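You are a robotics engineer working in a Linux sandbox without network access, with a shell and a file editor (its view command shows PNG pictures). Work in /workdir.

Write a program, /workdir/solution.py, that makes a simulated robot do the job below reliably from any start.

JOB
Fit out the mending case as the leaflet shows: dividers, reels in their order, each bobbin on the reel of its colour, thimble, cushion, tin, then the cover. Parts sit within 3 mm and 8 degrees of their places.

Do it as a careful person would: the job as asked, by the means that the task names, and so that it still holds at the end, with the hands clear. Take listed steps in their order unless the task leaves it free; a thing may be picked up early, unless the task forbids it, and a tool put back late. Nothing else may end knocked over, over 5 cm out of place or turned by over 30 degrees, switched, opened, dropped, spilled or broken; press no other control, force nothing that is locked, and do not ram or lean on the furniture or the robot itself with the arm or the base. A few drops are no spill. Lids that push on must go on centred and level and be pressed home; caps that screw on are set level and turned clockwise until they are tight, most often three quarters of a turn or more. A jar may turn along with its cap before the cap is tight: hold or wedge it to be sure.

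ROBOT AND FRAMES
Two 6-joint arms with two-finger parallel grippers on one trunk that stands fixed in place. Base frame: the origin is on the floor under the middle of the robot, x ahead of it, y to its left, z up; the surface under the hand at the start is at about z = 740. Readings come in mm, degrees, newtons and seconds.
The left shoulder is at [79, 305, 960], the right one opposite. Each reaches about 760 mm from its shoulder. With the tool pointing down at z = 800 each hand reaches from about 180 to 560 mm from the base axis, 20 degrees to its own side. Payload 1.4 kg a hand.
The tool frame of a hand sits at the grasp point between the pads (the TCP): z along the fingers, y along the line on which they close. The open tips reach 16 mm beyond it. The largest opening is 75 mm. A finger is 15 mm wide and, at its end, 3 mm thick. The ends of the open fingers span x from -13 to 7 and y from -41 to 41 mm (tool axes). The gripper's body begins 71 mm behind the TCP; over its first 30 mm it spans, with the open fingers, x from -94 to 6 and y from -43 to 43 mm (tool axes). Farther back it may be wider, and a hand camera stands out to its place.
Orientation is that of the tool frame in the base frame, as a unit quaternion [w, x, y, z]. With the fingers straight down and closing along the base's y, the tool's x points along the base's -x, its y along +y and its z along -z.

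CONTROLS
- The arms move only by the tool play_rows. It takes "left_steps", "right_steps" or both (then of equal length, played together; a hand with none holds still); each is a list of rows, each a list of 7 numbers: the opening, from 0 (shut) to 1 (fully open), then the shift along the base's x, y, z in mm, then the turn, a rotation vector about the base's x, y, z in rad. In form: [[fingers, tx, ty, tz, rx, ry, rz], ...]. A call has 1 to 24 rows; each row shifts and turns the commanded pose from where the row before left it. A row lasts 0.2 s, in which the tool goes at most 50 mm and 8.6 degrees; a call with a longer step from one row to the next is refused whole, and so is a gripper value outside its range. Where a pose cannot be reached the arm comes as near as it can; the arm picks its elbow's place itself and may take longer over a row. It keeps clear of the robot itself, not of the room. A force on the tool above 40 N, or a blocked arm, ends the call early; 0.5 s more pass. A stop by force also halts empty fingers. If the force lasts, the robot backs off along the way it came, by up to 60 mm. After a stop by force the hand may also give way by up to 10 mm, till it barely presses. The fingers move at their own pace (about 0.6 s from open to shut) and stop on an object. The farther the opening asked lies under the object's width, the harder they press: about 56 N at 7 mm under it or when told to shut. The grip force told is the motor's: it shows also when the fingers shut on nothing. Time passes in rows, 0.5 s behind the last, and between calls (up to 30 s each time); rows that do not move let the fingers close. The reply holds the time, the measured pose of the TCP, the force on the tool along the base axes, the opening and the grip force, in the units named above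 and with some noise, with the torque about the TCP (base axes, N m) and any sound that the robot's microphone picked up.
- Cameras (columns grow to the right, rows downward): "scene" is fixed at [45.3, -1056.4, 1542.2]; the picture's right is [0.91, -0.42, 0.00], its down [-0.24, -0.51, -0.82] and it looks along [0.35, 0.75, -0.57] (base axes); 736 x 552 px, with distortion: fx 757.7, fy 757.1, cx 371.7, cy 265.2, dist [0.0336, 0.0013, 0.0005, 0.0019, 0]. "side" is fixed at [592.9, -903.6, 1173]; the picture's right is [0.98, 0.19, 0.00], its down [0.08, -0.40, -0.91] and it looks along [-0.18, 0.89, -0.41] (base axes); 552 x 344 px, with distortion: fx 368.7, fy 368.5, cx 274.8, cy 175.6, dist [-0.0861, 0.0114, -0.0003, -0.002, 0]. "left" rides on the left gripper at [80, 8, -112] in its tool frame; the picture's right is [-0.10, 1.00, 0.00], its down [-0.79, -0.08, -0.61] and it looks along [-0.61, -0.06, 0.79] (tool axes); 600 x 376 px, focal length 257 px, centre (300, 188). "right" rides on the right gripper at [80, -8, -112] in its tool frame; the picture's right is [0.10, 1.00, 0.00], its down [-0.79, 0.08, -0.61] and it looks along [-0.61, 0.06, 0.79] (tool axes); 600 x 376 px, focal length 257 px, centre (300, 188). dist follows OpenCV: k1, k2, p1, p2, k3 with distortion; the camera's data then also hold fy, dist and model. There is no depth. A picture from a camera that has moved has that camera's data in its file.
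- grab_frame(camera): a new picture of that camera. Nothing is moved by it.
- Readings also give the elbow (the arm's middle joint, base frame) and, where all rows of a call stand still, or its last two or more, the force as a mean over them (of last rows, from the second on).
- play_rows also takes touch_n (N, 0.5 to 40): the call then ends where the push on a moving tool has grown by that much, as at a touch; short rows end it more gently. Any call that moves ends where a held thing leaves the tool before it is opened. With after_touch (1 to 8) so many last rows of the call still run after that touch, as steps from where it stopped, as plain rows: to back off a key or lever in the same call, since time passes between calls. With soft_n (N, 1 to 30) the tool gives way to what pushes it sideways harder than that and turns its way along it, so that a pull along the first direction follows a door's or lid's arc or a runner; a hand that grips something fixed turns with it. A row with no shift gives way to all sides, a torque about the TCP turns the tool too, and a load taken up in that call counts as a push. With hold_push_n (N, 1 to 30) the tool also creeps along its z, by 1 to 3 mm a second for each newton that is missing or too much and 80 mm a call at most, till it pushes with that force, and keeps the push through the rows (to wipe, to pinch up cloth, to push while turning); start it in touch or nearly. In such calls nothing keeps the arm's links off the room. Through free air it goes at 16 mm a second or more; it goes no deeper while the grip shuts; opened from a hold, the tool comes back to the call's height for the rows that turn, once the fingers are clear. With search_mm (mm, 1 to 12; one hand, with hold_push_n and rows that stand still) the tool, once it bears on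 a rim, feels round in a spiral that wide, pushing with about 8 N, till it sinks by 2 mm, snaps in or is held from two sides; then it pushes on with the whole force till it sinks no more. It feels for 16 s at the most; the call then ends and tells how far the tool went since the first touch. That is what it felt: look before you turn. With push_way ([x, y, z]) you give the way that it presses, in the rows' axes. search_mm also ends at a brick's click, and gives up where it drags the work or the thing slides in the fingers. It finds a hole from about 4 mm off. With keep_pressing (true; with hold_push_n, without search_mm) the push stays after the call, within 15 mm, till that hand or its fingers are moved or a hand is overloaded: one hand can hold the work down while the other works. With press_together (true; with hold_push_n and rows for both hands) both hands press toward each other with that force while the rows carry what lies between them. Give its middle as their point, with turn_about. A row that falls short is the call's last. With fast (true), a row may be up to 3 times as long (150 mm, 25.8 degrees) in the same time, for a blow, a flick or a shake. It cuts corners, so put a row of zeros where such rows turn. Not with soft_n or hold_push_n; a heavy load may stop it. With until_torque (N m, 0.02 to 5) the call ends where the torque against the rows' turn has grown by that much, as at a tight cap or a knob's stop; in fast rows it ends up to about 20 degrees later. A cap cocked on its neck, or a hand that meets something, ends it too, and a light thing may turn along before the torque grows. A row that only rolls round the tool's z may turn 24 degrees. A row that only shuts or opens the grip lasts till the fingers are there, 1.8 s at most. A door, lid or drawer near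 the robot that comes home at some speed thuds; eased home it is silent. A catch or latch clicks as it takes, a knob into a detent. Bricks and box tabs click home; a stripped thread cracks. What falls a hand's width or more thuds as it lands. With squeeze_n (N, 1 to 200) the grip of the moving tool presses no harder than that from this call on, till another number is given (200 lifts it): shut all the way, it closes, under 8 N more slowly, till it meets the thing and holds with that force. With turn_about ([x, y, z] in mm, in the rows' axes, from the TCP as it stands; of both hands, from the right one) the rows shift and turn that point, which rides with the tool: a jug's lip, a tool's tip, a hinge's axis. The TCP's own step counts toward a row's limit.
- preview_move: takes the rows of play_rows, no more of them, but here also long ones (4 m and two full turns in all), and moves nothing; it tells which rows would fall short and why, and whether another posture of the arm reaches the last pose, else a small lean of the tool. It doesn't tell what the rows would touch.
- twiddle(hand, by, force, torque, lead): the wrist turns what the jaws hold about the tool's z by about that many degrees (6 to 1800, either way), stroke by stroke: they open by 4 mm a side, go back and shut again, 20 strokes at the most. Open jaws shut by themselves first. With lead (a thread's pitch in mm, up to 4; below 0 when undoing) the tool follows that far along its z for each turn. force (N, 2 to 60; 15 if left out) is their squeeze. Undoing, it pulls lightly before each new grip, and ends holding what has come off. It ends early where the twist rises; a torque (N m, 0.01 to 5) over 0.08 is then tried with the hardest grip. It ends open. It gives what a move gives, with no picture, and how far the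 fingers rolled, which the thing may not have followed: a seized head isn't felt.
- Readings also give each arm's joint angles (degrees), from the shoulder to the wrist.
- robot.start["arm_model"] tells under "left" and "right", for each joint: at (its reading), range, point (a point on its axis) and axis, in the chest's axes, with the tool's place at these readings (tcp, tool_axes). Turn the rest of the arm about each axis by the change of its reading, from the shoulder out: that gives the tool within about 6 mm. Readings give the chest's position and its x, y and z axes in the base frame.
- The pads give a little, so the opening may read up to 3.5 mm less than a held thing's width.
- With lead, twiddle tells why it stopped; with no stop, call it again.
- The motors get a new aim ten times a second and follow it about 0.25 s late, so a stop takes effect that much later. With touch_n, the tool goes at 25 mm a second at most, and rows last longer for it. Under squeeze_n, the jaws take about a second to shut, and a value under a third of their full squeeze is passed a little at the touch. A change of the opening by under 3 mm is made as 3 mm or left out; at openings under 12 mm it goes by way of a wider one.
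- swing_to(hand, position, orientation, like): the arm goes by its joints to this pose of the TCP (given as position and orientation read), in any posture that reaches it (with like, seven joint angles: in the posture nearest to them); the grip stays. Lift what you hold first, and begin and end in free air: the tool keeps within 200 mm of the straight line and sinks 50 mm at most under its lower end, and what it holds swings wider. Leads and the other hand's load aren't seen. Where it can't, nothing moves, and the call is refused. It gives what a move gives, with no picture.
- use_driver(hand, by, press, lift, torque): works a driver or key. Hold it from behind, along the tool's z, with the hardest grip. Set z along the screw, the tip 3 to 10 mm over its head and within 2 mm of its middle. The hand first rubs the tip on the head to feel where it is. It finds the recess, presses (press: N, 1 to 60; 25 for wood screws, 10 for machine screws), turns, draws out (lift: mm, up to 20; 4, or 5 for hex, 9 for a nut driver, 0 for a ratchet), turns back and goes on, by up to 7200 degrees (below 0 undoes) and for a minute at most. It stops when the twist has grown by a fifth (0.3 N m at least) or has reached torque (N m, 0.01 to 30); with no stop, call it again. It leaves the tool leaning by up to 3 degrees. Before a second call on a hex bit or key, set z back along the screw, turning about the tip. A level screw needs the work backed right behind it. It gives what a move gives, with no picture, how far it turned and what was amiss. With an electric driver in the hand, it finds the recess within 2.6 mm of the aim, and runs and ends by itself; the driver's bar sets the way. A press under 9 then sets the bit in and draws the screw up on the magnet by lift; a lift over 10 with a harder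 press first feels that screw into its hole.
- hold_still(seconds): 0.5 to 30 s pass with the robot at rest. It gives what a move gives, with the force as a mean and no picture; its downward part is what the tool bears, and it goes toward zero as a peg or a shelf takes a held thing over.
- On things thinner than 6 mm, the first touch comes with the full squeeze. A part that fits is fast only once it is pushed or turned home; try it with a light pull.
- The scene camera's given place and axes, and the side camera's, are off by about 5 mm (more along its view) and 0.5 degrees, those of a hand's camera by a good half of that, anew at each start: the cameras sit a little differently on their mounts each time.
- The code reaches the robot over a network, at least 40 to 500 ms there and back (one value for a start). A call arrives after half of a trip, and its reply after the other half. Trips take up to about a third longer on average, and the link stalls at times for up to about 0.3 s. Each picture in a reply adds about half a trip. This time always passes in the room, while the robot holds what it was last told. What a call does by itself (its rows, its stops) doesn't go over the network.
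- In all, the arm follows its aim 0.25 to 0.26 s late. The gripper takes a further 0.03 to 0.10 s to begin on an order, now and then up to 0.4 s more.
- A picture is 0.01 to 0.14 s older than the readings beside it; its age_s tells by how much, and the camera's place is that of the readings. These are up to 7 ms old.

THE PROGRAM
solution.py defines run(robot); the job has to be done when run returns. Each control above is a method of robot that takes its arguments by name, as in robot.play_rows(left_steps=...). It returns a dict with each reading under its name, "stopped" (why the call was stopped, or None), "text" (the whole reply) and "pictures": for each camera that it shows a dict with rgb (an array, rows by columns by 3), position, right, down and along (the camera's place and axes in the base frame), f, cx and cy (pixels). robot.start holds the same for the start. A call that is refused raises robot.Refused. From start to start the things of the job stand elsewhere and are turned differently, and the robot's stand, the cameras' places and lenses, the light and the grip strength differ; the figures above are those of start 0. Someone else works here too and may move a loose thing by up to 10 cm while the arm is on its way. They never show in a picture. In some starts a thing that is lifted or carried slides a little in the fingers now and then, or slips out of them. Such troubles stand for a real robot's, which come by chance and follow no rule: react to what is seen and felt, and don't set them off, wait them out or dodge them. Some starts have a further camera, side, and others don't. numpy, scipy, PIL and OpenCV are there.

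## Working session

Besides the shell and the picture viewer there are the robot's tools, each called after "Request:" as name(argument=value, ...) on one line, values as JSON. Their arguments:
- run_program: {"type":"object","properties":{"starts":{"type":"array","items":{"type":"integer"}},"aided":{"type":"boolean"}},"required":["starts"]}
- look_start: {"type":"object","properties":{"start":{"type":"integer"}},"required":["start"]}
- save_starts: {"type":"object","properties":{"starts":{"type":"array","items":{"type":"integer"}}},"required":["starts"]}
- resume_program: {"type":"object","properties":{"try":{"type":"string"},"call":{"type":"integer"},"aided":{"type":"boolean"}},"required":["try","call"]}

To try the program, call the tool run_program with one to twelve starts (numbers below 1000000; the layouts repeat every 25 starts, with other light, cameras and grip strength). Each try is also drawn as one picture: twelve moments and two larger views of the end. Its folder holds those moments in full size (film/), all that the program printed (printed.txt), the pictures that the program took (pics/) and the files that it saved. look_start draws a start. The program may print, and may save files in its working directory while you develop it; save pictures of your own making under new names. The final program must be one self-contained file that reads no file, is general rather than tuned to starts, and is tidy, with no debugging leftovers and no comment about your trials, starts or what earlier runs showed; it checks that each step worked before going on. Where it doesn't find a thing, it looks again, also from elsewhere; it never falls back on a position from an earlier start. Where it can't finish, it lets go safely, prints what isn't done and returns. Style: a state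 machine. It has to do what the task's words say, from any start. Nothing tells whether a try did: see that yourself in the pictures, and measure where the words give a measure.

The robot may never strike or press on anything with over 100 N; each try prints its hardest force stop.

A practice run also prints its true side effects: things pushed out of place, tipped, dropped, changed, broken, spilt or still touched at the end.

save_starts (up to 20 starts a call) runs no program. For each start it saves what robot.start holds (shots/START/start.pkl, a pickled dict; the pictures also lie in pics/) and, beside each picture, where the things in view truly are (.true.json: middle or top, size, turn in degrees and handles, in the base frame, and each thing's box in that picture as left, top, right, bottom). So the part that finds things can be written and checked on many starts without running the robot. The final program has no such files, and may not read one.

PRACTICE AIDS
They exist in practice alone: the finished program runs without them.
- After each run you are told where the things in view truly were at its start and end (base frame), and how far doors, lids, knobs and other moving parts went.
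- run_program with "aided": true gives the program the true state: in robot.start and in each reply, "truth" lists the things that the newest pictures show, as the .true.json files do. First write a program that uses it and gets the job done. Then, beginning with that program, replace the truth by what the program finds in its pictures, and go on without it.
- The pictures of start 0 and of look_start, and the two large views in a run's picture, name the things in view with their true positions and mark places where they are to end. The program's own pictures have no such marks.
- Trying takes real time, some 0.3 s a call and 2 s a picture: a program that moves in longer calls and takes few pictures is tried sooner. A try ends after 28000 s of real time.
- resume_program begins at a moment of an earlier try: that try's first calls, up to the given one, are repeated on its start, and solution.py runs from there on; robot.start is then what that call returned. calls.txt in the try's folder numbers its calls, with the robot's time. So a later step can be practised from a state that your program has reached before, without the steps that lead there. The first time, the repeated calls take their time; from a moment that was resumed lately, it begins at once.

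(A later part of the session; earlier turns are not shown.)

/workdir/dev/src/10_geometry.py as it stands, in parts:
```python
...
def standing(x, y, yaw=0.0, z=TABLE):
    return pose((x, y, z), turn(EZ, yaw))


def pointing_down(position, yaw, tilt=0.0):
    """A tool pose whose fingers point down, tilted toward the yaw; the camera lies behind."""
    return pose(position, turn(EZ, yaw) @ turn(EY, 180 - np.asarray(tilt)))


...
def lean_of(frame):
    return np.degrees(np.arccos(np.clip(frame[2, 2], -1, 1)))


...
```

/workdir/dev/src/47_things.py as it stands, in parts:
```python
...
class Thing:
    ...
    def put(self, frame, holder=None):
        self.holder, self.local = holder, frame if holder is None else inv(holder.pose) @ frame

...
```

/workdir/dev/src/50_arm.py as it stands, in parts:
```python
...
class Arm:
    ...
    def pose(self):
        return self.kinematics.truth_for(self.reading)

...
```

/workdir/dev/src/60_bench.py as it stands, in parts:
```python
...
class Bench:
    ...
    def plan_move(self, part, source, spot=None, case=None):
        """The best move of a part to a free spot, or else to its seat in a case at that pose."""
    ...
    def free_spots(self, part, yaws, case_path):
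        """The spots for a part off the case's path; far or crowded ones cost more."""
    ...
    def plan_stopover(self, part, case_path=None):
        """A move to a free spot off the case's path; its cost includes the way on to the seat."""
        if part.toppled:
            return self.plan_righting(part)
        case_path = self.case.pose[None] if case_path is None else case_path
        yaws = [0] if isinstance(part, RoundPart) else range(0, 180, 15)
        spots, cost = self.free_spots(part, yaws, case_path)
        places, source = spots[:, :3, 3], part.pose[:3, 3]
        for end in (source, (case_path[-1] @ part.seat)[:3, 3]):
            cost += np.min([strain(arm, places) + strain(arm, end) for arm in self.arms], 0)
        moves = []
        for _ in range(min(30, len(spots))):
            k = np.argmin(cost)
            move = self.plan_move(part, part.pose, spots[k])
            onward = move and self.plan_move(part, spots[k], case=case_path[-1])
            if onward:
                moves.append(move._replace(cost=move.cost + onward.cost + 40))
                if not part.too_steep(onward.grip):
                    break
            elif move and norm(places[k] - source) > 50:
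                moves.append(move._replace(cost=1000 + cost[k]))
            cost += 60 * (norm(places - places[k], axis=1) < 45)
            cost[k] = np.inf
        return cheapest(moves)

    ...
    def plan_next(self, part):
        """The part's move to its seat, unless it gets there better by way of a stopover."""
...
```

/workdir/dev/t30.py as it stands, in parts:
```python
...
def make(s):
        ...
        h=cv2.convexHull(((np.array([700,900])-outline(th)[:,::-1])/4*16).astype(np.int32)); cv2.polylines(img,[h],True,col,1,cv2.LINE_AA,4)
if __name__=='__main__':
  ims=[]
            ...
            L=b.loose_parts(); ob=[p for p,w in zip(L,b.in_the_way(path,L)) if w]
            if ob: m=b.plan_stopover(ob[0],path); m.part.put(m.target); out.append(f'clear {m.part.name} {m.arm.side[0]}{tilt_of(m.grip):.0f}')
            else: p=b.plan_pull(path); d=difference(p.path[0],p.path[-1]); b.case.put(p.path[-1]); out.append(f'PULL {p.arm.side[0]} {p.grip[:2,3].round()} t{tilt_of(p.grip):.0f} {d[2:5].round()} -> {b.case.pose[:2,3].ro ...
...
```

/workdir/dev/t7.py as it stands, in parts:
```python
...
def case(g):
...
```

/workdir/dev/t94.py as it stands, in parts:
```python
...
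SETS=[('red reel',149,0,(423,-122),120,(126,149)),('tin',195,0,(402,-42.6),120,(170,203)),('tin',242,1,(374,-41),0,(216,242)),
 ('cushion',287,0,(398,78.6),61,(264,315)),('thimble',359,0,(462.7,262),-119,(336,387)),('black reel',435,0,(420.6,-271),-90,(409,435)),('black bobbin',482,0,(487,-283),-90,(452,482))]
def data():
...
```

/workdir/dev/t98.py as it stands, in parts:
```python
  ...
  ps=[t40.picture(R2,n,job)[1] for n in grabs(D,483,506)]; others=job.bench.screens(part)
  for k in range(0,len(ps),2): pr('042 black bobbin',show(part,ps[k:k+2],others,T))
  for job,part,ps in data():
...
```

View /workdir/runs/047_start229/film.png

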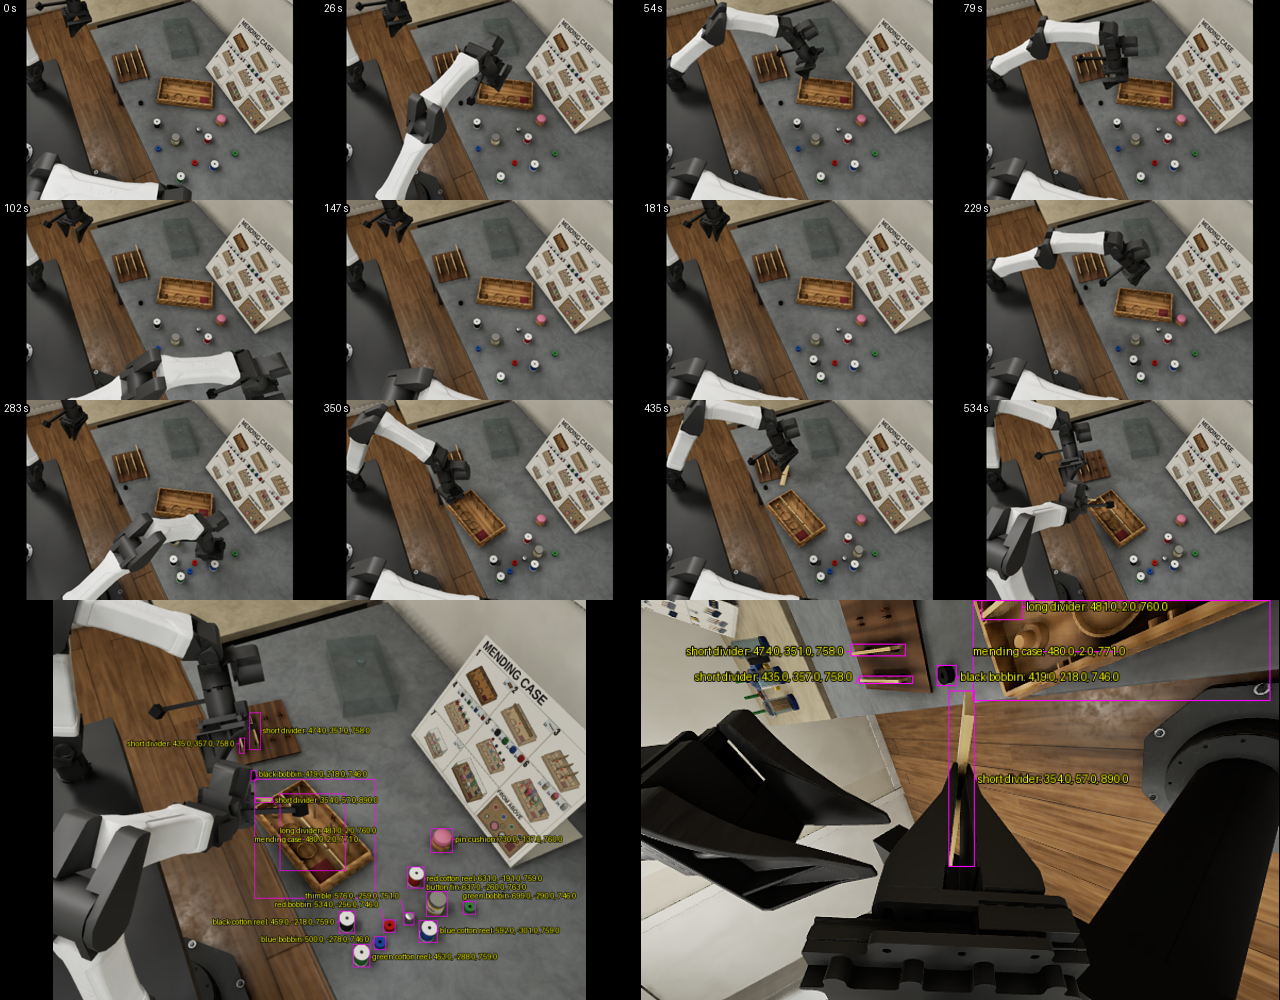

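View /workdir/runs/047_start160/film.png

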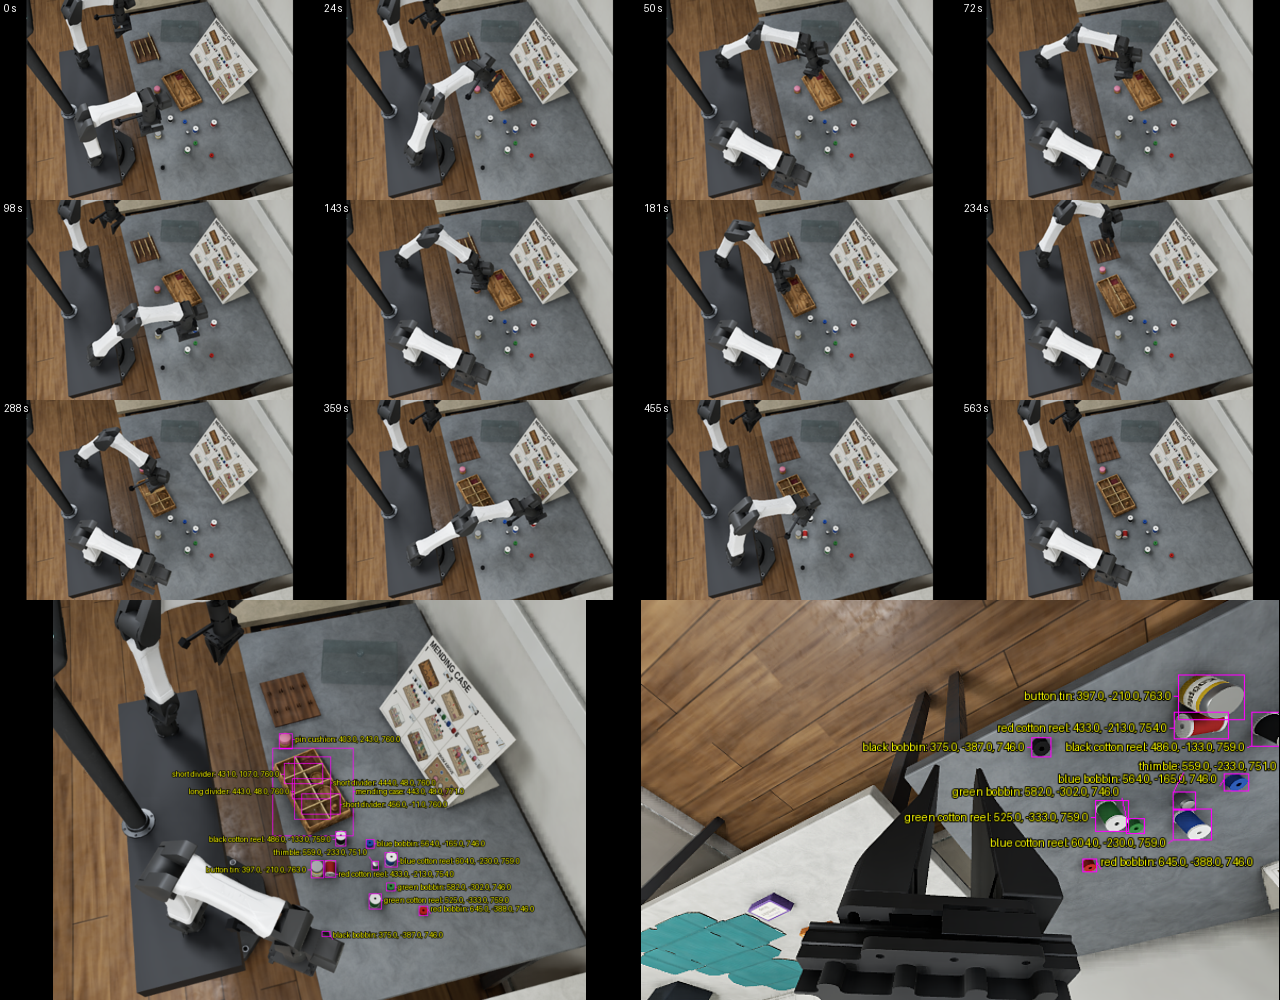

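```bash
cd /workdir/dev; cat src/47_things.py
```

```text
# ---------------------------------------------------------------- finding and following things

NEAR, WIDE, UPRIGHT = (6, 3, 2), (16, 10, 6, 3, 2), np.eye(4)
PINCH, HOVER = np.array([1.0, 0.0, 12.0]), 25.0
SLIDES_IN_HAND = np.array([(0, 0, 0), (0, 0, -5), (0, 0, -8), (4, 0, 0), (-4, 0, 0)])


def pinches(places, tilts, lowest):
    """Tool poses that pinch at the places (x, y, z, yaw), with the tips no lower than that."""
    x, y, z, yaw, tilt = np.array([(*place, tilt) for place in places for tilt in tilts]).T
    z = np.maximum(z, lowest + 4 * np.cos(np.radians(tilt)) + 5 * np.abs(np.sin(np.radians(tilt))))
    grips = pointing_down(np.c_[x, y, z], yaw, tilt) @ pose(-PINCH)
    return grips[clearance(grips, BODY_POINTS, [Solid.box(*around_middle(500, 500), (-99, 0))]) > 3]


class Thing:
    """Something on the table or in a holder: the rack, the case or a hand.

    Its pose is None for as long as its place isn't known, and rest is how it lies on its spot of
    the table. A hand that looks from low down is far out, where its own height is less sure; that
    may call for another spread.
    """

    model, solids, rest, spread_from_low_down = None, (), UPRIGHT, None
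    spread, least_support, least_count = (0.3, 0.3, 3, 6, 6, 1), 0.6, 30

    def __init__(self, name):
        self.name, self.holder, self.local = name, None, None

    @property
    def pose(self):
        if self.holder is None:
            return self.local
        return None if self.holder.pose is None else self.holder.pose @ self.local

    def put(self, frame, holder=None):
        self.holder, self.local = holder, frame if holder is None else inv(holder.pose) @ frame

    @property
    def toppled(self):
        return lean_of(self.rest) > 45

    def levelled(self):
        return levelled(self.pose @ inv(self.rest)) @ self.rest

    def shape(self):
        return [] if self.pose is None else placed(self.solids, self.pose)

    def fit(self, picture, guess, others, reaches, spread=None, pivot=np.eye(4)):
        return Fit(picture, self.model, guess, spread or self.spread, reaches, others, pivot)

    def sound(self, fit, picture, others):
        """Whether the fit is good enough to be believed."""
        return fit.support > self.least_support and fit.count > self.least_count

    def follow(self, picture, others):
        """Measure it anew where it was, if it is still there."""
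        guesses, spread = [self.pose if self.holder else self.levelled()], self.spread
        if self.spread_from_low_down and unit(picture.eye - self.pose[:3, 3])[2] < 0.67:
            guesses, spread = [*guesses, self.pose], self.spread_from_low_down
        for reaches in (NEAR, WIDE):
            fit = max((self.fit(picture, guess, others, reaches, spread) for guess in guesses),
                      key=lambda fit: fit.support)
            plain = fit.support > 0.8 and fit.count > self.least_count
            if plain or self.sound(fit, picture, others):
                self.put(fit.pose, self.holder)
                return fit
        return None

    def best_views(self, pictures, frame, others):
        """The pictures, those first that would show it best at the frame."""
        corners = apply(frame, np.concatenate([solid.corners for solid in self.solids]))
        return sorted(pictures, key=lambda picture: norm(picture.eye - frame[:3, 3])
                      / (picture.pick(picture.open_view(others), corners).mean() + 0.01) ** 2)

    def find(self, pictures, others):
        """Look for it all over the pictures."""
        fits = []
        for guess in self.guesses(pictures, others):
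            for picture in self.best_views(pictures, guess, others)[:3]:
                fit = self.fit(picture, guess, others, WIDE)
                if self.sound(fit, picture, others):
                    fits.append(fit)
        best = max(fits, key=lambda fit: fit.merit, default=None)
        self.put(best and best.pose)
        return best

    def find_again(self, pictures, others):
        return self.find(pictures, others)


class Holder(Thing):
    """A thing in which dividers stand; they count among its edges."""

    bare = None

    def __init__(self, name, dividers):
        super().__init__(name)
        self.dividers = dividers

    @property
    def model(self):
        model = self.bare
        for part in self.dividers:
            model = model.joined(part.model, part.local) if part.holder is self else model
        return model


class Case(Holder):
    bare = CASE
    solids = [Solid.box(*around_middle(131, 75), (0, FLOOR)),
              *(Solid.box((-126, 126), (side * 64, side * 70), (0, RIM)) for side in (-1, 1)),
              *(Solid.box((side * 120, side * 126), (-70, 70), (0, RIM)) for side in (-1, 1)),
              *(Solid.round(3, (0, SPINDLE_TOP), (x, 33)) for x in SPINDLES),
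              Solid.round(11, (0, 20), (-90, -33)), Solid.round(6.5, (0, 34), (-90, -33)),
              Solid.round(24.7, (0, 15), (-30, -33)), Solid.round(21.2, (0, 15), (30, -33))]
    spread, least_support, least_count = (1, 1, 3, 6, 6, 3), 0.5, 50
    half_size, width, opening, release, squeeze = (131, 75), 6.0, 24.0, 20.0, 200
    grips = pinches([*itertools.product(SPINDLES, (-67, 67), [0], (0, 180)),
                     *itertools.product((-123, 123), (-33, 33), [0], (-90, 90))],
                    (-15, 0, 15, 30, 45), 18)

    def guesses(self, pictures, others):
        return either_way(find_rectangles(top_view(pictures, wood_map, 16, others), 133, 78))

    def fit_roughly(self, picture, guess=None):
        """Its fit in a picture whose pose may be some degrees off, or None."""
        guess = self.pose if guess is None else guess
        fit = self.fit(picture, guess, (), (20, 12, 8, 4, 2), (3, 3, 4, 15, 15, 10))
        return fit if self.sound(fit, picture, ()) and fit.support > 0.68 else None


class Rack(Holder):
    bare, solids = RACK, [Solid.box((-101, 101), (-141, 21), (0, RACK_PLATE + 6))]
    least_support, least_count = 0.55, 50

    def __init__(self, name, dividers):
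        super().__init__(name, dividers)
        for k, part in enumerate(dividers):
            part.holder, part.local = self, pose((0, -k * RACK_PITCH, RACK_PLATE))

    def guesses(self, pictures, others):
        middles = find_rectangles(top_view(pictures, wood_map, 8, others), 102, 82)
        return [middle @ pose(60 * EY) for middle in either_way(middles)]


class Leaflet(Thing):
    solids = [Solid([(x, y, z) for x, z in ((-3, 0), (149, 268), (230, 0)) for y in (-218, 218)])]

    def find(self, pictures, others):
        view = top_view(pictures, paper_map, 0, others) * (GRID[..., 0] > 500)
        strips = find_rectangles(view, 9, 213, 1, np.arange(-15, 15.1, 1.5), open_behind=True)
        if strips:
            self.put(strips[0] @ pose(-9 * EX))
        return bool(strips)


class Part(Thing):
    """A thing that goes into the case.

    seat is its place there, and entry how far over that it begins to engage. turns are the ways
    round that it may be taken; contacts are the points that must line up; offsets (x, y, yaw) are
    tried one after the other when it catches; nudge and press are how far it is pushed beyond its
    entry and its seat. After a fall it may lie in one of its topplings, for which it has a second
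    model and other grips.
    """

    turns, topplings = standing(0, 0, np.array([0, 180]), 0), ()
    squeeze, nudge, press, steepest_seating, least_support_in_hand = 200, 8.0, 1.5, 31, 0.4
    offsets = ((0, 0, 0), (0, 0, 0), (-1.5, 0, 0), (1.5, 0, 0), (0, 1.5, 0), (0, -1.5, 0))
    tries_per_grip = 3

    def __init__(self, name, seat, entry):
        super().__init__(name)
        self.seat, self.entry = seat, entry

    @property
    def lying(self):
        return bool(self.toppled and self.holder is None)

    @property
    def model(self):
        return self.models[round(lean_of(self.rest) / 90) if self.lying else 0]

    def fit(self, picture, guess, others, reaches, *leeway):
        if self.lying:
            leeway = (0.2, 0.2, 6, 6, 6, 0.7), inv(self.rest)
        return super().fit(picture, guess, others, reaches, *leeway)

    def find_again(self, pictures, others):
        """It may have toppled since it was lost; two pictures have to show it so."""
        fit = self.find(pictures, others)
        if not self.topplings or fit and fit.support > 0.8:
            return fit
        finds = [(fit.merit, UPRIGHT, fit)] if fit else []
        for rest, guess in self.toppled_guesses(pictures, others):
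            first, second, *_ = self.best_views(pictures, guess, others)
            self.rest = rest
            fit = self.fit(first, guess, others, WIDE)
            if self.sound(fit, first, others):
                again = self.fit(second, fit.pose, others, NEAR)
                if self.sound(again, second, others) and fit.support + again.support > 1.3:
                    finds.append(((fit.merit + again.merit) / 2, rest, fit))
        _, self.rest, best = max(finds, key=lambda find: find[0], default=(0, UPRIGHT, None))
        self.put(best and best.pose)
        return best

    def turn_to(self, frame):
        """Take the frame for its pose, from which it differs only by one of its turns."""
        if self.toppled:
            self.rest = self.rest @ inv(self.pose) @ frame
        self.put(frame, self.holder)

    def come_to_rest(self):
        """Let it rest on the table in the way that is nearest to how it was held."""
        self.rest = min((UPRIGHT, *self.topplings), key=lambda rest: lean_of(self.pose @ inv(rest)))
        self.put(self.levelled())

    def settings(self):
        """Ways to set it down while it is toppled, each with its cost."""
        return [(500, rest) for rest in self.topplings if abs(rest - self.rest)[2, 2] < 0.5]

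    @property
    def opening(self):
        return self.width + 20

    @property
    def release(self):
        """The opening that lets go of it, which the compartments limit."""
        return min(self.width + 10, 47)

    @property
    def approach(self):
        """The height over its seat at which it is brought."""
        return self.entry + HOVER

    def too_steep(self, grips):
        """By how much the grips are tilted more than is good for seating it."""
        return np.maximum(tilt_of(grips) - self.steepest_seating, 0)

    @staticmethod
    def awkwardness(grips):
        """A slight tilt is best; nearly level fingers are the last resort."""
        return 0.5 * np.abs(tilt_of(grips) - 14) + 8 * np.maximum(tilt_of(grips) - 76, 0)

    def way_in(self):
        """Its poses in its seat's frame, from just over its entry until it is pressed home."""
        heights = (self.entry + 5, *np.arange(self.entry - self.nudge, 3, -13), -self.press)
        return pose(np.outer(heights, EZ))

    def follow_in_hand(self, picture, others):
        """Measure how it lies between the pads, where it can slide and swivel."""
        grip = inv(self.local)
        pivot = pose(apply(grip, PINCH), turn(EZ, bearing(grip[:3, 1]) - 90))
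        guesses = self.pose @ pose(SLIDES_IN_HAND @ pivot[:3, :3].T)
        fit, *slid = (self.fit(picture, guess, others, (8, 4, 2), self.spread_in_hand, pivot)
                      for guess in guesses)
        slid = max(slid, key=lambda other: other.support)
        fit = slid if slid.support > max(0.6, fit.support + 0.25) else fit
        if fit.support > self.least_support_in_hand:
            self.put(fit.pose, self.holder)

    def sits(self, picture, others):
        """Whether the picture shows it in its seat."""
        fit = self.fit(picture, self.pose, others, NEAR, self.spread_in_seat)
        off = inv(self.pose) @ fit.pose
        return (self.sound(fit, picture, others) and lean_of(off) < 5
                and norm(apply(off, self.contacts) - self.contacts, axis=1).max() < 2.8)


class Divider(Part):
    """It runs along its x, away from the camera, and may swivel in the pads when it catches."""

    thickness, least_count, tries_per_grip = 4.0, 12, 1
    topplings = [*pose(thickness / 2 * EZ, turn(EX, (90, -90))) @ pose(-DIVIDER_HEIGHT / 2 * EZ)]
    spread, spread_in_hand = (0.3, 0.3, 3, 5, 5, 2), (0.3, 0.7, 1, 2, 2, 2.5)
    spread_in_seat = (0.1, 3, 0.1, 0.5, 0.3, 3)
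    offsets = ((0, 0, 0), (0, 0, 0), (-1.5, 0, 0), (1.5, 0, 0))

    def __init__(self, name, models, half_length, held_at, seat):
        super().__init__(name, seat, RIM - FLOOR)
        self.models, self.half_size = models, (half_length, 8)
        self.solids = [Solid.box(*around_middle(half_length, 2), (0, DIVIDER_HEIGHT))]
        self.contacts = np.outer((-half_length, half_length), EX)
        self.grips = pinches([(held_at[0], 0, 0, 0)], range(-15, 31, 5), held_at[1])
        self.offered = pinches([(held_at[0], 0, 0, 0)], [10], held_at[1])[0]
        places = itertools.product(held_at[0] + np.array([-15, 27, 68]), [0], [0], (0, 180))
        by_edges = pinches(places, (0, 15, 30, 45), -0.5)
        self.toppled_grips = np.concatenate(inv(self.topplings)[:, None] @ by_edges)

    @property
    def width(self):
        return DIVIDER_HEIGHT if self.toppled else self.thickness

    def leaves_room(self, grips):
        """Whether a hand with each of these grips leaves room for another with the offered one."""
        hand = placed([*hand_solids(self.opening), *WRIST_BODY], self.offered)
        return clearance(grips, hand_points(self.opening), hand) > 4

    def way_in(self):
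        """The far end goes in first, is slid against the wall, and stays lower so as not to jam."""
        x, far, near = np.transpose([(-2.2, 29, 38), (-2.2, 18, 27), (1, 18, 27), (0.8, 12, 15),
                                     (0, -6.5, -4)])
        pitch = np.degrees((near - far) / (2 * self.half_size[0]))
        return pose(np.outer(x, EX) + np.outer((far + near) / 2, EZ), turn(EY, pitch))

    def guesses(self, pictures, others):
        view = top_view(pictures, wood_map, DIVIDER_HEIGHT / 2, others)
        return find_rectangles(view, self.half_size[0], 6, yaws=range(-90, 90, 3))

    def toppled_guesses(self, pictures, others):
        return [(rest, spot @ rest) for spot in self.guesses(pictures, others)
                for rest in self.topplings]

    def sits(self, picture, others):
        """An end that stands proud shows only from the side."""
        return abs(apply(inv(self.pose), picture.eye)[1]) > 60 and super().sits(picture, others)


class Cover(Part):
    solids = [Solid.box(*around_middle(130, 74.5), (0, COVER_HEIGHT)),
              Solid.round(13, (COVER_HEIGHT, KNOB_TOP))]
    spread, least_support, least_count = (0.3, 0.3, 3, 8, 8, 2), 0.57, 20
    least_support_in_hand = 0.55
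    half_size, width, approach = (130, 74.5), 26.0, SPINDLE_TOP - FLOOR + 18
    nudge, press, steepest_seating = 15.0, 8.0, 26
    spread_in_hand, spread_in_seat = (0.4, 0.5, 3, 2, 0.4, 1), (1, 1, 0.5, 1, 1, 2)
    contacts = np.array(list(itertools.product((-128, 128), (-72, 72), [0])))
    grips = np.concatenate([
        pinches([(0, 0, z, yaw) for yaw in range(0, 180, 10)], tilts, 0) @ pose(deeper * EZ)
        for z, tilts, deeper in ((77, (*range(10, 71, 5), 73, 76), 4), (80, [79], 1))])
    offsets = ((0, 0, 0), (0, 0, 1), (0, 0, -1), (0, 0, 0), (2.5, 0, 0), (-2.5, 0, 0),
               (0, 0, 0), (0, 2.5, 0), (0, -2.5, 0), (0, 0, 0), (0, 0, 2), (0, 0, -2))

    @property
    def model(self):
        return COVER if self.holder else COVER_BY_ITS_KNOB

    def contrast(self, pictures, frames, others):
        """How much greener the pictures are inside its outline than outside, for each frame."""
        contrast = np.zeros(len(frames))
        for picture in pictures:
            tint = np.where(picture.open_view(others), picture.tint(1.5), np.nan)
            for k, frame in enumerate(frames):
                edges = COVER.edges_seen_from(apply(inv(frame), picture.eye))
                inner, outer = (picture.pick(tint, apply(frame, edges[:, 0] + way * edges[:, 2]))
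                                for way in (7, -7))
                contrast[k] += np.nansum((inner - outer) * (np.abs(inner - outer) < 0.11))
        return contrast

    def guesses(self, pictures, others):
        knobs = top_view(pictures, knob_map, KNOB_TOP - 8, others)
        for cell in peaks(knobs - 0.01, 4, 30):
            frames = standing(*GRID[cell][:2], np.arange(0, 180, 2))
            contrast = self.contrast(pictures, frames, others)
            if contrast.max() > 1.2 * len(pictures) ** 0.6:
                yield frames[np.argmax(contrast)]

    def fit(self, picture, guess, others, reaches, *leeway):
        return super().fit(picture.tinted(), guess, others, (reaches[0] + 6, 10, 7, 5, 5), *leeway)


class RoundPart(Part):
    """A part that stands on a round foot; looks are the colours of its top and up its side."""

    spread, least_support, least_count = (0.2, 0.2, 0.01, 6, 6, 0.7), 0.5, 8
    spread_in_hand, spread_in_seat = (0.3, 1, 0.01, 2, 1, 1.5), (1.5, 1.5, 0.01, 1.5, 1.5, 1.5)
    spread_from_low_down, squeeze = (0.2, 0.2, 0.01, 3, 3, 3), 25
    turns = standing(0, 0, np.arange(0, 360, 15), 0)
    contacts = np.zeros((1, 3))

    def __init__(self, name, kind, top_colour, side_colours, place):
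        super().__init__(name, pose(place), kind.entry)
        self.models, radius, height = kind.models, kind.radius, kind.height
        self.half_size, self.width = (radius, radius), 2 * radius
        self.solids = [Solid.round(radius + 0.3, (0, height))]
        self.grips = pinches([(0, 0, kind.held_at, 0)], (*range(5, 51, 5), 53, 54.5, 57), 2.5)
        self.topplings = [pose((-height / 2, 0, radius), turn(EY, 90)),
                          pose(height * EZ, turn(EY, 180))][:len(kind.models) - 1]
        self.toppled_grips = pointing_down(height / 2 * EZ, 0, range(-180, 180, 5)) @ pose(-PINCH)
        self.looks = [(top_colour, True, 0.55 * radius, (height,), range(0, 360, 60)),
                      (top_colour, False, radius + 5, (height,), range(100, 261, 40)),
                      (top_colour, False, radius + 6, (0,), range(-80, 81, 40)),
                      *((colour, True, 0.95 * radius, heights, (-35, 0, 35))
                        for colour, heights in side_colours)]

    def settings(self):
        """A quarter turn nearer to upright is best; it may lean a little, and drops into place."""
        nearer = self.topplings[0] if lean_of(self.rest) > 135 else UPRIGHT
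        leanings = {lean: pose(rotation=turn(EY, lean)) @ nearer for lean in range(-24, 25, 8)}
        return [*super().settings(), *(
            (0.1 * lean ** 2, shifted(frame, -apply(frame, self.solids[0].corners).min(0) * EZ))
            for lean, frame in leanings.items())]

    def likeness(self, picture, places, others):
        """How well its colours are met at each of the places, and how well these are seen."""
        toward = unit((picture.eye - places) * (1, 1, 0))
        open_view = picture.open_view(others)
        slant = norm((picture.eye - places)[:, :2], axis=1) / (picture.eye[2] - places[:, 2])
        score, seen = 1.0, np.clip(slant / 0.1 - 1.5, 0, 1) * (slant < 2.4)
        for colour, wanted, radius, heights, angles in self.looks:
            points = np.array([places + radius * toward @ turn(EZ, angle) + z * EZ
                               for z in heights for angle in angles])
            shown = picture.pick(open_view, points)
            met = shown & (picture.pick(picture.colours[colour], points) == wanted)
            score, seen = score * met.sum(0) / np.maximum(shown.sum(0), 1), seen * shown.mean(0)
        return score, seen

    def guesses(self, pictures, others):
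        total = np.zeros((2, *GRID.shape[:2]))
        for picture in pictures:
            near = norm(GRID - picture.eye, axis=2) < 480
            near[near] = picture.pick(picture.open_view(others), GRID[near])
            score, seen = self.likeness(picture, GRID[near], others)
            total[:, near] += score * seen, seen
        return [pose(GRID[cell]) for cell in peaks(total[0] / (total[1] + 0.4) - 0.2, 2, 20)]

    def toppled_guesses(self, pictures, others):
        view = top_view(pictures, contrast_map, self.width / 2, others)
        near, around = (cv2.GaussianBlur(view, (0, 0), k * self.width / CELL) for k in (0.45, 0.9))
        for cell in peaks(near - 1.1 * around, 4, 30):
            for x, y, _ in GRID[cell] + [(0, 0, 0), *(0.35 * self.width * ring_directions(5))]:
                for rest, yaws in zip(self.topplings, (range(0, 360, 30), [0])):
                    yield from ((rest, standing(x, y, yaw) @ rest) for yaw in yaws)

    def sound(self, fit, picture, others):
        score, seen = self.likeness(picture, fit.pose[None, :3, 3], others)
        alike = self.toppled or score[0] > 0.3 or seen[0] < 0.2
        return alike and super().sound(fit, picture, others)


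class Thimble(RoundPart):
    """It is smooth and swivels in the pads when it catches."""

    squeeze, tries_per_grip = 200, 1


class Cushion(RoundPart):
    """It is wide enough to show how far it has swivelled in the pads."""

    spread_in_hand = (0.3, 4, 0.01, 2, 1, 1.5)


def parts_by_the_leaflet():
    """The parts in the order in which they go in, each with its place in the case."""
    kind = collections.namedtuple("Kind", "models radius height held_at entry")
    reel = kind(REEL, 14.3, 38, 22, 54)
    threads = [*zip(("red", "blue", "green", "black"), SPINDLES)]
    return [
        Divider("long divider", LONG_DIVIDER, 119.7, (0, 9), pose(FLOOR * EZ)),
        *(Divider(f"short divider {k}", SHORT_DIVIDER, 63.7, (-27, 11), standing(x, 0, 90, FLOOR))
          for k, x in enumerate((-60, 0, 60), 1)),
        *(RoundPart(f"{colour} reel", reel, "white", [(colour, (8, 16, 24))], (x, 33, FLOOR))
          for colour, x in threads),
        *(RoundPart(f"{colour} bobbin",
                    kind(BLACK_BOBBIN if colour == "black" else BOBBIN, 10.3, 12, 6, 16),
                    colour, [(colour, (5,))], (x, 33, FLOOR + 38)) for colour, x in threads),
        Thimble("thimble", kind(THIMBLE, 9, 23, 12, 14), "shiny", [("steel", (4, 10))],
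                (-90, -33, 20)),
        Cushion("cushion", kind(CUSHION, 20.5, 36, 17, 7), "pink", [("wood", (5, 11))],
                (-30, -33, FLOOR)),
        RoundPart("tin", kind(TIN, 17, 46, 28, 7), "shiny", [("yellow", (3, 6, 31.5))],
                  (30, -33, FLOOR)),
        Cover("cover", pose(FLOOR * EZ), RIM - FLOOR)]
```

```bash
cd /workdir/dev; sed -n 175,238p src/20_vision.py; cat verify.py; cat > t103.py <<'E'
"""the two states in which no move was found"""
from t30 import *
def setup(s,case,places,seated):
    b=make(s); b.case.put(standing(*case))
    for p in b.parts[:seated]: p.put(b.case.pose@p.seat,b.case)
    for p in b.parts:
        if p.name in places: p.put(standing(*places[p.name],0))
    return b
def s229():
    b=setup(4,(480,2,-78),{'blue bobbin':(500,-278),'black reel':(459,-218),'black bobbin':(419,218),'thimble':(576,-259),'tin':(637,-260)},1)
    d=b.parts[1]; a=b.arms[0]; a.load=d; d.holder=a; d.local=inv(d.offered)
    t=pointing_down((340,30,910),60,40); q=Rotation.from_matrix(t[:3,:3]).as_quat()
    a.link.readings=dict(a.link.readings,right_position=t[:3,3],right_orientation=np.roll(q,1))
    return b,d,a
def s160():
    b=setup(10,(443,48,102),{'cushion':(403,243),'tin':(397,-210)},4); r=b.parts[4]
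    r.rest=r.topplings[0]; r.put(standing(433,-213,85)@r.rest); return b,r
if __name__=='__main__':
    b,d,a=s229(); sp,c=b.free_spots(d,range(0,180,15),b.case.pose[None]); print('spots',len(sp)); print(np.unique(sp[:,:2,3],axis=0).astype(int).tolist())
    m=b.plan_stopover(d); print('stopover',m and (m.cost,m.target[:3,3]))
    m=b.plan_move(d,d.pose); print('seat',m and m.cost)
    print('reachable',[sp[k,:2,3].astype(int).tolist() for k in range(0,len(sp),3) if b.plan_move(d,d.pose,sp[k])][:30])
    b,r=s160(); print('righting',b.plan_next(r)); t=b.parts[14]; m=b.plan_stopover(t); print('tin',m and (m.cost,m.target[:3,3]))
    t.put(m.target); m=b.plan_next(r); print('then',m and (m.cost,m.target[:3,3],lean_of(m.target)))
E
timeout 100 python t103.py
```

```text
                             for way in (0, edges[:, 1], edges[:, 2]))
    length, along = 10 * norm(along - pixels, axis=1), unit(along - pixels)
    normal = along[:, ::-1] * (-1, 1)
    normal *= np.where(((inward - pixels) * normal).sum(1) < 0, -1, 1)[:, None]
    step = 0.25 if reach < 5 else 0.5
    across = np.arange(-reach - 1, reach + 1.01, step)
    smear = np.clip(length, 1.5, 6 * picture.softness ** 2)[:, None] * along
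    profile = np.mean([picture.sample((pixels + k * smear)[:, None]
                                      + across[:, None] * normal[:, None])
                       for k in np.linspace(-1, 1, round(6 * picture.softness))], 0)
    span = round(1 / step)
    change, across = profile[:, span:] - profile[:, :-span], across[span // 2:-span // 2]
    rise = np.where(edges[:, 3].any(1)[:, None], (change * edges[:, None, 3]).sum(2),
                    norm(change, axis=2) / np.sqrt(3))
    low, mid, high = rise[:, :-2], rise[:, 1:-1], rise[:, 2:]
    merit = np.where((mid >= low) & (mid > high), np.maximum(mid, 0), 0)
    best = (np.arange(len(edges)), np.argmax(merit * np.exp(-(across[1:-1] / reach) ** 2), 1))
    bend = np.minimum(low[best] - 2 * mid[best] + high[best], -1e-9)
    offset = across[1:-1][best[1]] + step * np.clip((low[best] - high[best]) / bend / 2, -1, 1)
    return pixels + offset[:, None] * normal, normal, merit[best], np.minimum(1, length / 2.5)


class Fit:
    """A model's pose, fitted to the edges in a picture.

    spread is how far the guess may be off (degrees, mm) at the pivot, a frame in the model's own;
    support is the share of the edge samples in view that were found, and count their number.
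    """

    def __init__(self, picture, model, guess, spread, reaches, others=(), pivot=np.eye(4)):
        self.pose, self.support, self.count = guess, 0.0, 0.0
        self.information = np.zeros((6, 6))
        prior = twists_into(pivot).T / np.square(spread) @ twists_into(pivot)
        for reach in reaches:
            edges = model.edges_seen_from(apply(inv(self.pose), picture.eye))
            edges = edges[picture.shows(apply(self.pose, edges[:, 0]), others)]
            if not len(edges):
                self.support = self.count = 0.0
                return
            pixels, normal, strength, worth = find_edges(picture, edges, self.pose, reach)
            trust = worth * np.clip(strength / picture.faint - 0.5, 0, 2.5) / 2.5
            for scale in np.maximum(picture.softness, reach * np.array([0.5, 0.3, 0.2, 0.15])):
                error, slope = self.errors(picture, edges[:, 0], pixels, normal)
                weight = trust / (1 + (error / scale) ** 2) ** 2 / max(1.0, 2 * scale) ** 2
                self.information = (slope.T * weight) @ slope
                pull = slope.T @ (weight * error) + prior @ to_twist(inv(guess) @ self.pose)
                self.pose = self.pose @ from_twist(-np.linalg.solve(self.information + prior, pull))
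            found = (np.abs(error) < 1.4 * picture.softness) & (strength > picture.faint)
            self.count = worth[found].sum()
            self.support = self.count / worth.sum()

    @property
    def merit(self):
        return self.count * self.support ** 4

    def errors(self, picture, points, pixels, normal):
        """How far the points lie off their edges, and how that changes with the pose."""
        to_camera = picture.to_camera @ self.pose
        local = apply(to_camera, points)
        flat = local[:, :2] / local[:, 2:]
        error = ((flat * picture.focal + picture.centre - pixels) * normal).sum(1)
        push = np.c_[normal, -(flat * normal).sum(1)] * picture.focal / local[:, 2:]
        push = push @ to_camera[:3, :3]
        return error, np.c_[np.radians(np.cross(points, push)), push]
"""python verify.py RUN : parts against seats from pasted truth (ends/RUN.txt), cover by a loose fit in the last picture"""
from lib import *
import sys,glob,os,json,builtins
pr=builtins.print
SEATS=[(0,0),*[(x,33) for x in (-90,-30,30,90) for _ in 'ab'],(-90,-33),(-30,-33),(30,-33)]
for l in open(f'ends/{sys.argv[1]}.txt'):
    s,cx,cy,yaw,*v=map(float,l.split()); s=int(s); C=standing(cx,cy,yaw); P=np.reshape(v,(-1,2)); worst=''
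    if len(P):
        off=norm(apply(inv(C),np.c_[P,np.zeros(len(P))])[:,:2]-SEATS[-len(P):],axis=1); worst=f'worst part {off.max():.1f} mm'
    fs=sorted((int(os.path.basename(f).split('_')[0]),f) for f in glob.glob(f'../runs/{sys.argv[1]}_start{s}/pics/*.png')); f=fs[-1][1]
    d=json.load(open(f[:-4]+'.json')); d['rgb']=cv2.imread(f)[...,::-1].copy(); cam=campose(d); sg=1 if 'left' in f else -1
    ax=np.array([[-.1*sg,1,0],[-.79,-.08*sg,-.61],[-.61,-.06*sg,.79]]).T; tool=cam@inv(pose((80,8*sg,-112),Rotation.from_matrix(ax).as_matrix()))
    for early in [g for _,g in fs if ('left' in g)==(sg>0)][2:]:
        e=json.load(open(early[:-4]+'.json')); e['rgb']=cv2.imread(early)[...,::-1].copy()
        try: grey=table_grey(Picture(e,campose(e),1.0,[])); break
        except cv2.error: pass
    pic=Picture(d,cam,grey,placed(hand_solids(30)+hand_solids(45),tool))
    b=Bench([]); b.case.put(C)
    for p in b.parts[:-1]: p.put(C@p.seat,b.case)
    oth=b.screens(b.case); rng=np.random.default_rng(0)
    fits=[b.case.fit(pic,C@from_twist(rng.normal(size=6)*(1.5,1.5,2,10,10,6)),oth,(20,12,8,4,2),(4,4,4,20,20,15)) for _ in range(60)]
    cf=max(fits,key=lambda f:f.merit); b.case.put(cf.pose); cov=b.cover; cov.put(cf.pose@cov.seat,b.case)
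    fits=[cov.fit(pic,cov.pose@pose(z*EZ),b.screens(cov),NEAR,(2,2,2,4,4,10)) for z in (0,6,12,22)]; k=max(fits,key=lambda f:f.merit)
    pr(s,worst,f'case {cf.support:.2f} cover {k.support:.2f} turn/shift',to_twist(inv(cov.pose)@k.pose).round(1),flush=True)
spots 1095
[[480, 180], [500, 180], [520, 180], [520, 200], [540, 180], [540, 200], [560, 120], [560, 140], [560, 160], [560, 180], [560, 200], [580, 40], [580, 60], [580, 80], [580, 100], [580, 120], [580, 140], [580, 160], [580, 180], [580, 200], [580, 220], [600, -40], [600, -20], [600, 0], [600, 20], [600, 40], [600, 60], [600, 80], [600, 100], [600, 120], [600, 140], [600, 160], [600, 180], [600, 200], [600, 220], [620, -40], [620, -20], [620, 0], [620, 20], [620, 40], [620, 60], [620, 80], [620, 100], [620, 120], [620, 140], [620, 160], [620, 180], [620, 200], [620, 220], [620, 240], [640, -40], [640, -20], [640, 0], [640, 20], [640, 40], [640, 60], [640, 80], [640, 100], [640, 120], [640, 140], [640, 160], [640, 180], [640, 200], [640, 220], [640, 240], [660, -80], [660, -60], [660, -40], [660, -20], [660, 0], [660, 20], [660, 40], [660, 60], [660, 80], [660, 100], [660, 120], [660, 140], [660, 160], [660, 180], [660, 200], [660, 220], [680, -80], [680, -60], [680, -40], [680, -20], [680, 0], [680, 20], [680, 40], [680, 60], [680, 80], [680, 100], [680, 120], [680, 140], [680, 160], [680, 180], [680, 200], [680, 220], [700, -80], [700, -60], [700, -40], [700, -20], [700, 0], [700, 20], [700, 40], [700, 60], [700, 80], [700, 100], [700, 120], [700, 140], [700, 160], [700, 180], [720, -240], [720, -80], [720, -60], [720, -40], [720, -20], [720, 0], [720, 20], [720, 40], [720, 60], [720, 80], [720, 100], [720, 120], [720, 140], [720, 160], [720, 180], [740, -240], [740, -220], [740, -200], [740, -80], [740, -60],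 [740, -40], [740, -20], [740, 0], [740, 20], [740, 40], [740, 60], [740, 80], [740, 100], [740, 120], [740, 140], [740, 160], [740, 180]]
stopover None
seat None
reachable []
righting None
tin (np.float64(68.61543177353504), array([ 400., -300.,  740.]))
then (np.float64(103.20387537470481), array([ 460.  , -240.  ,  744.02]), np.float64(15.999999999999995))
```

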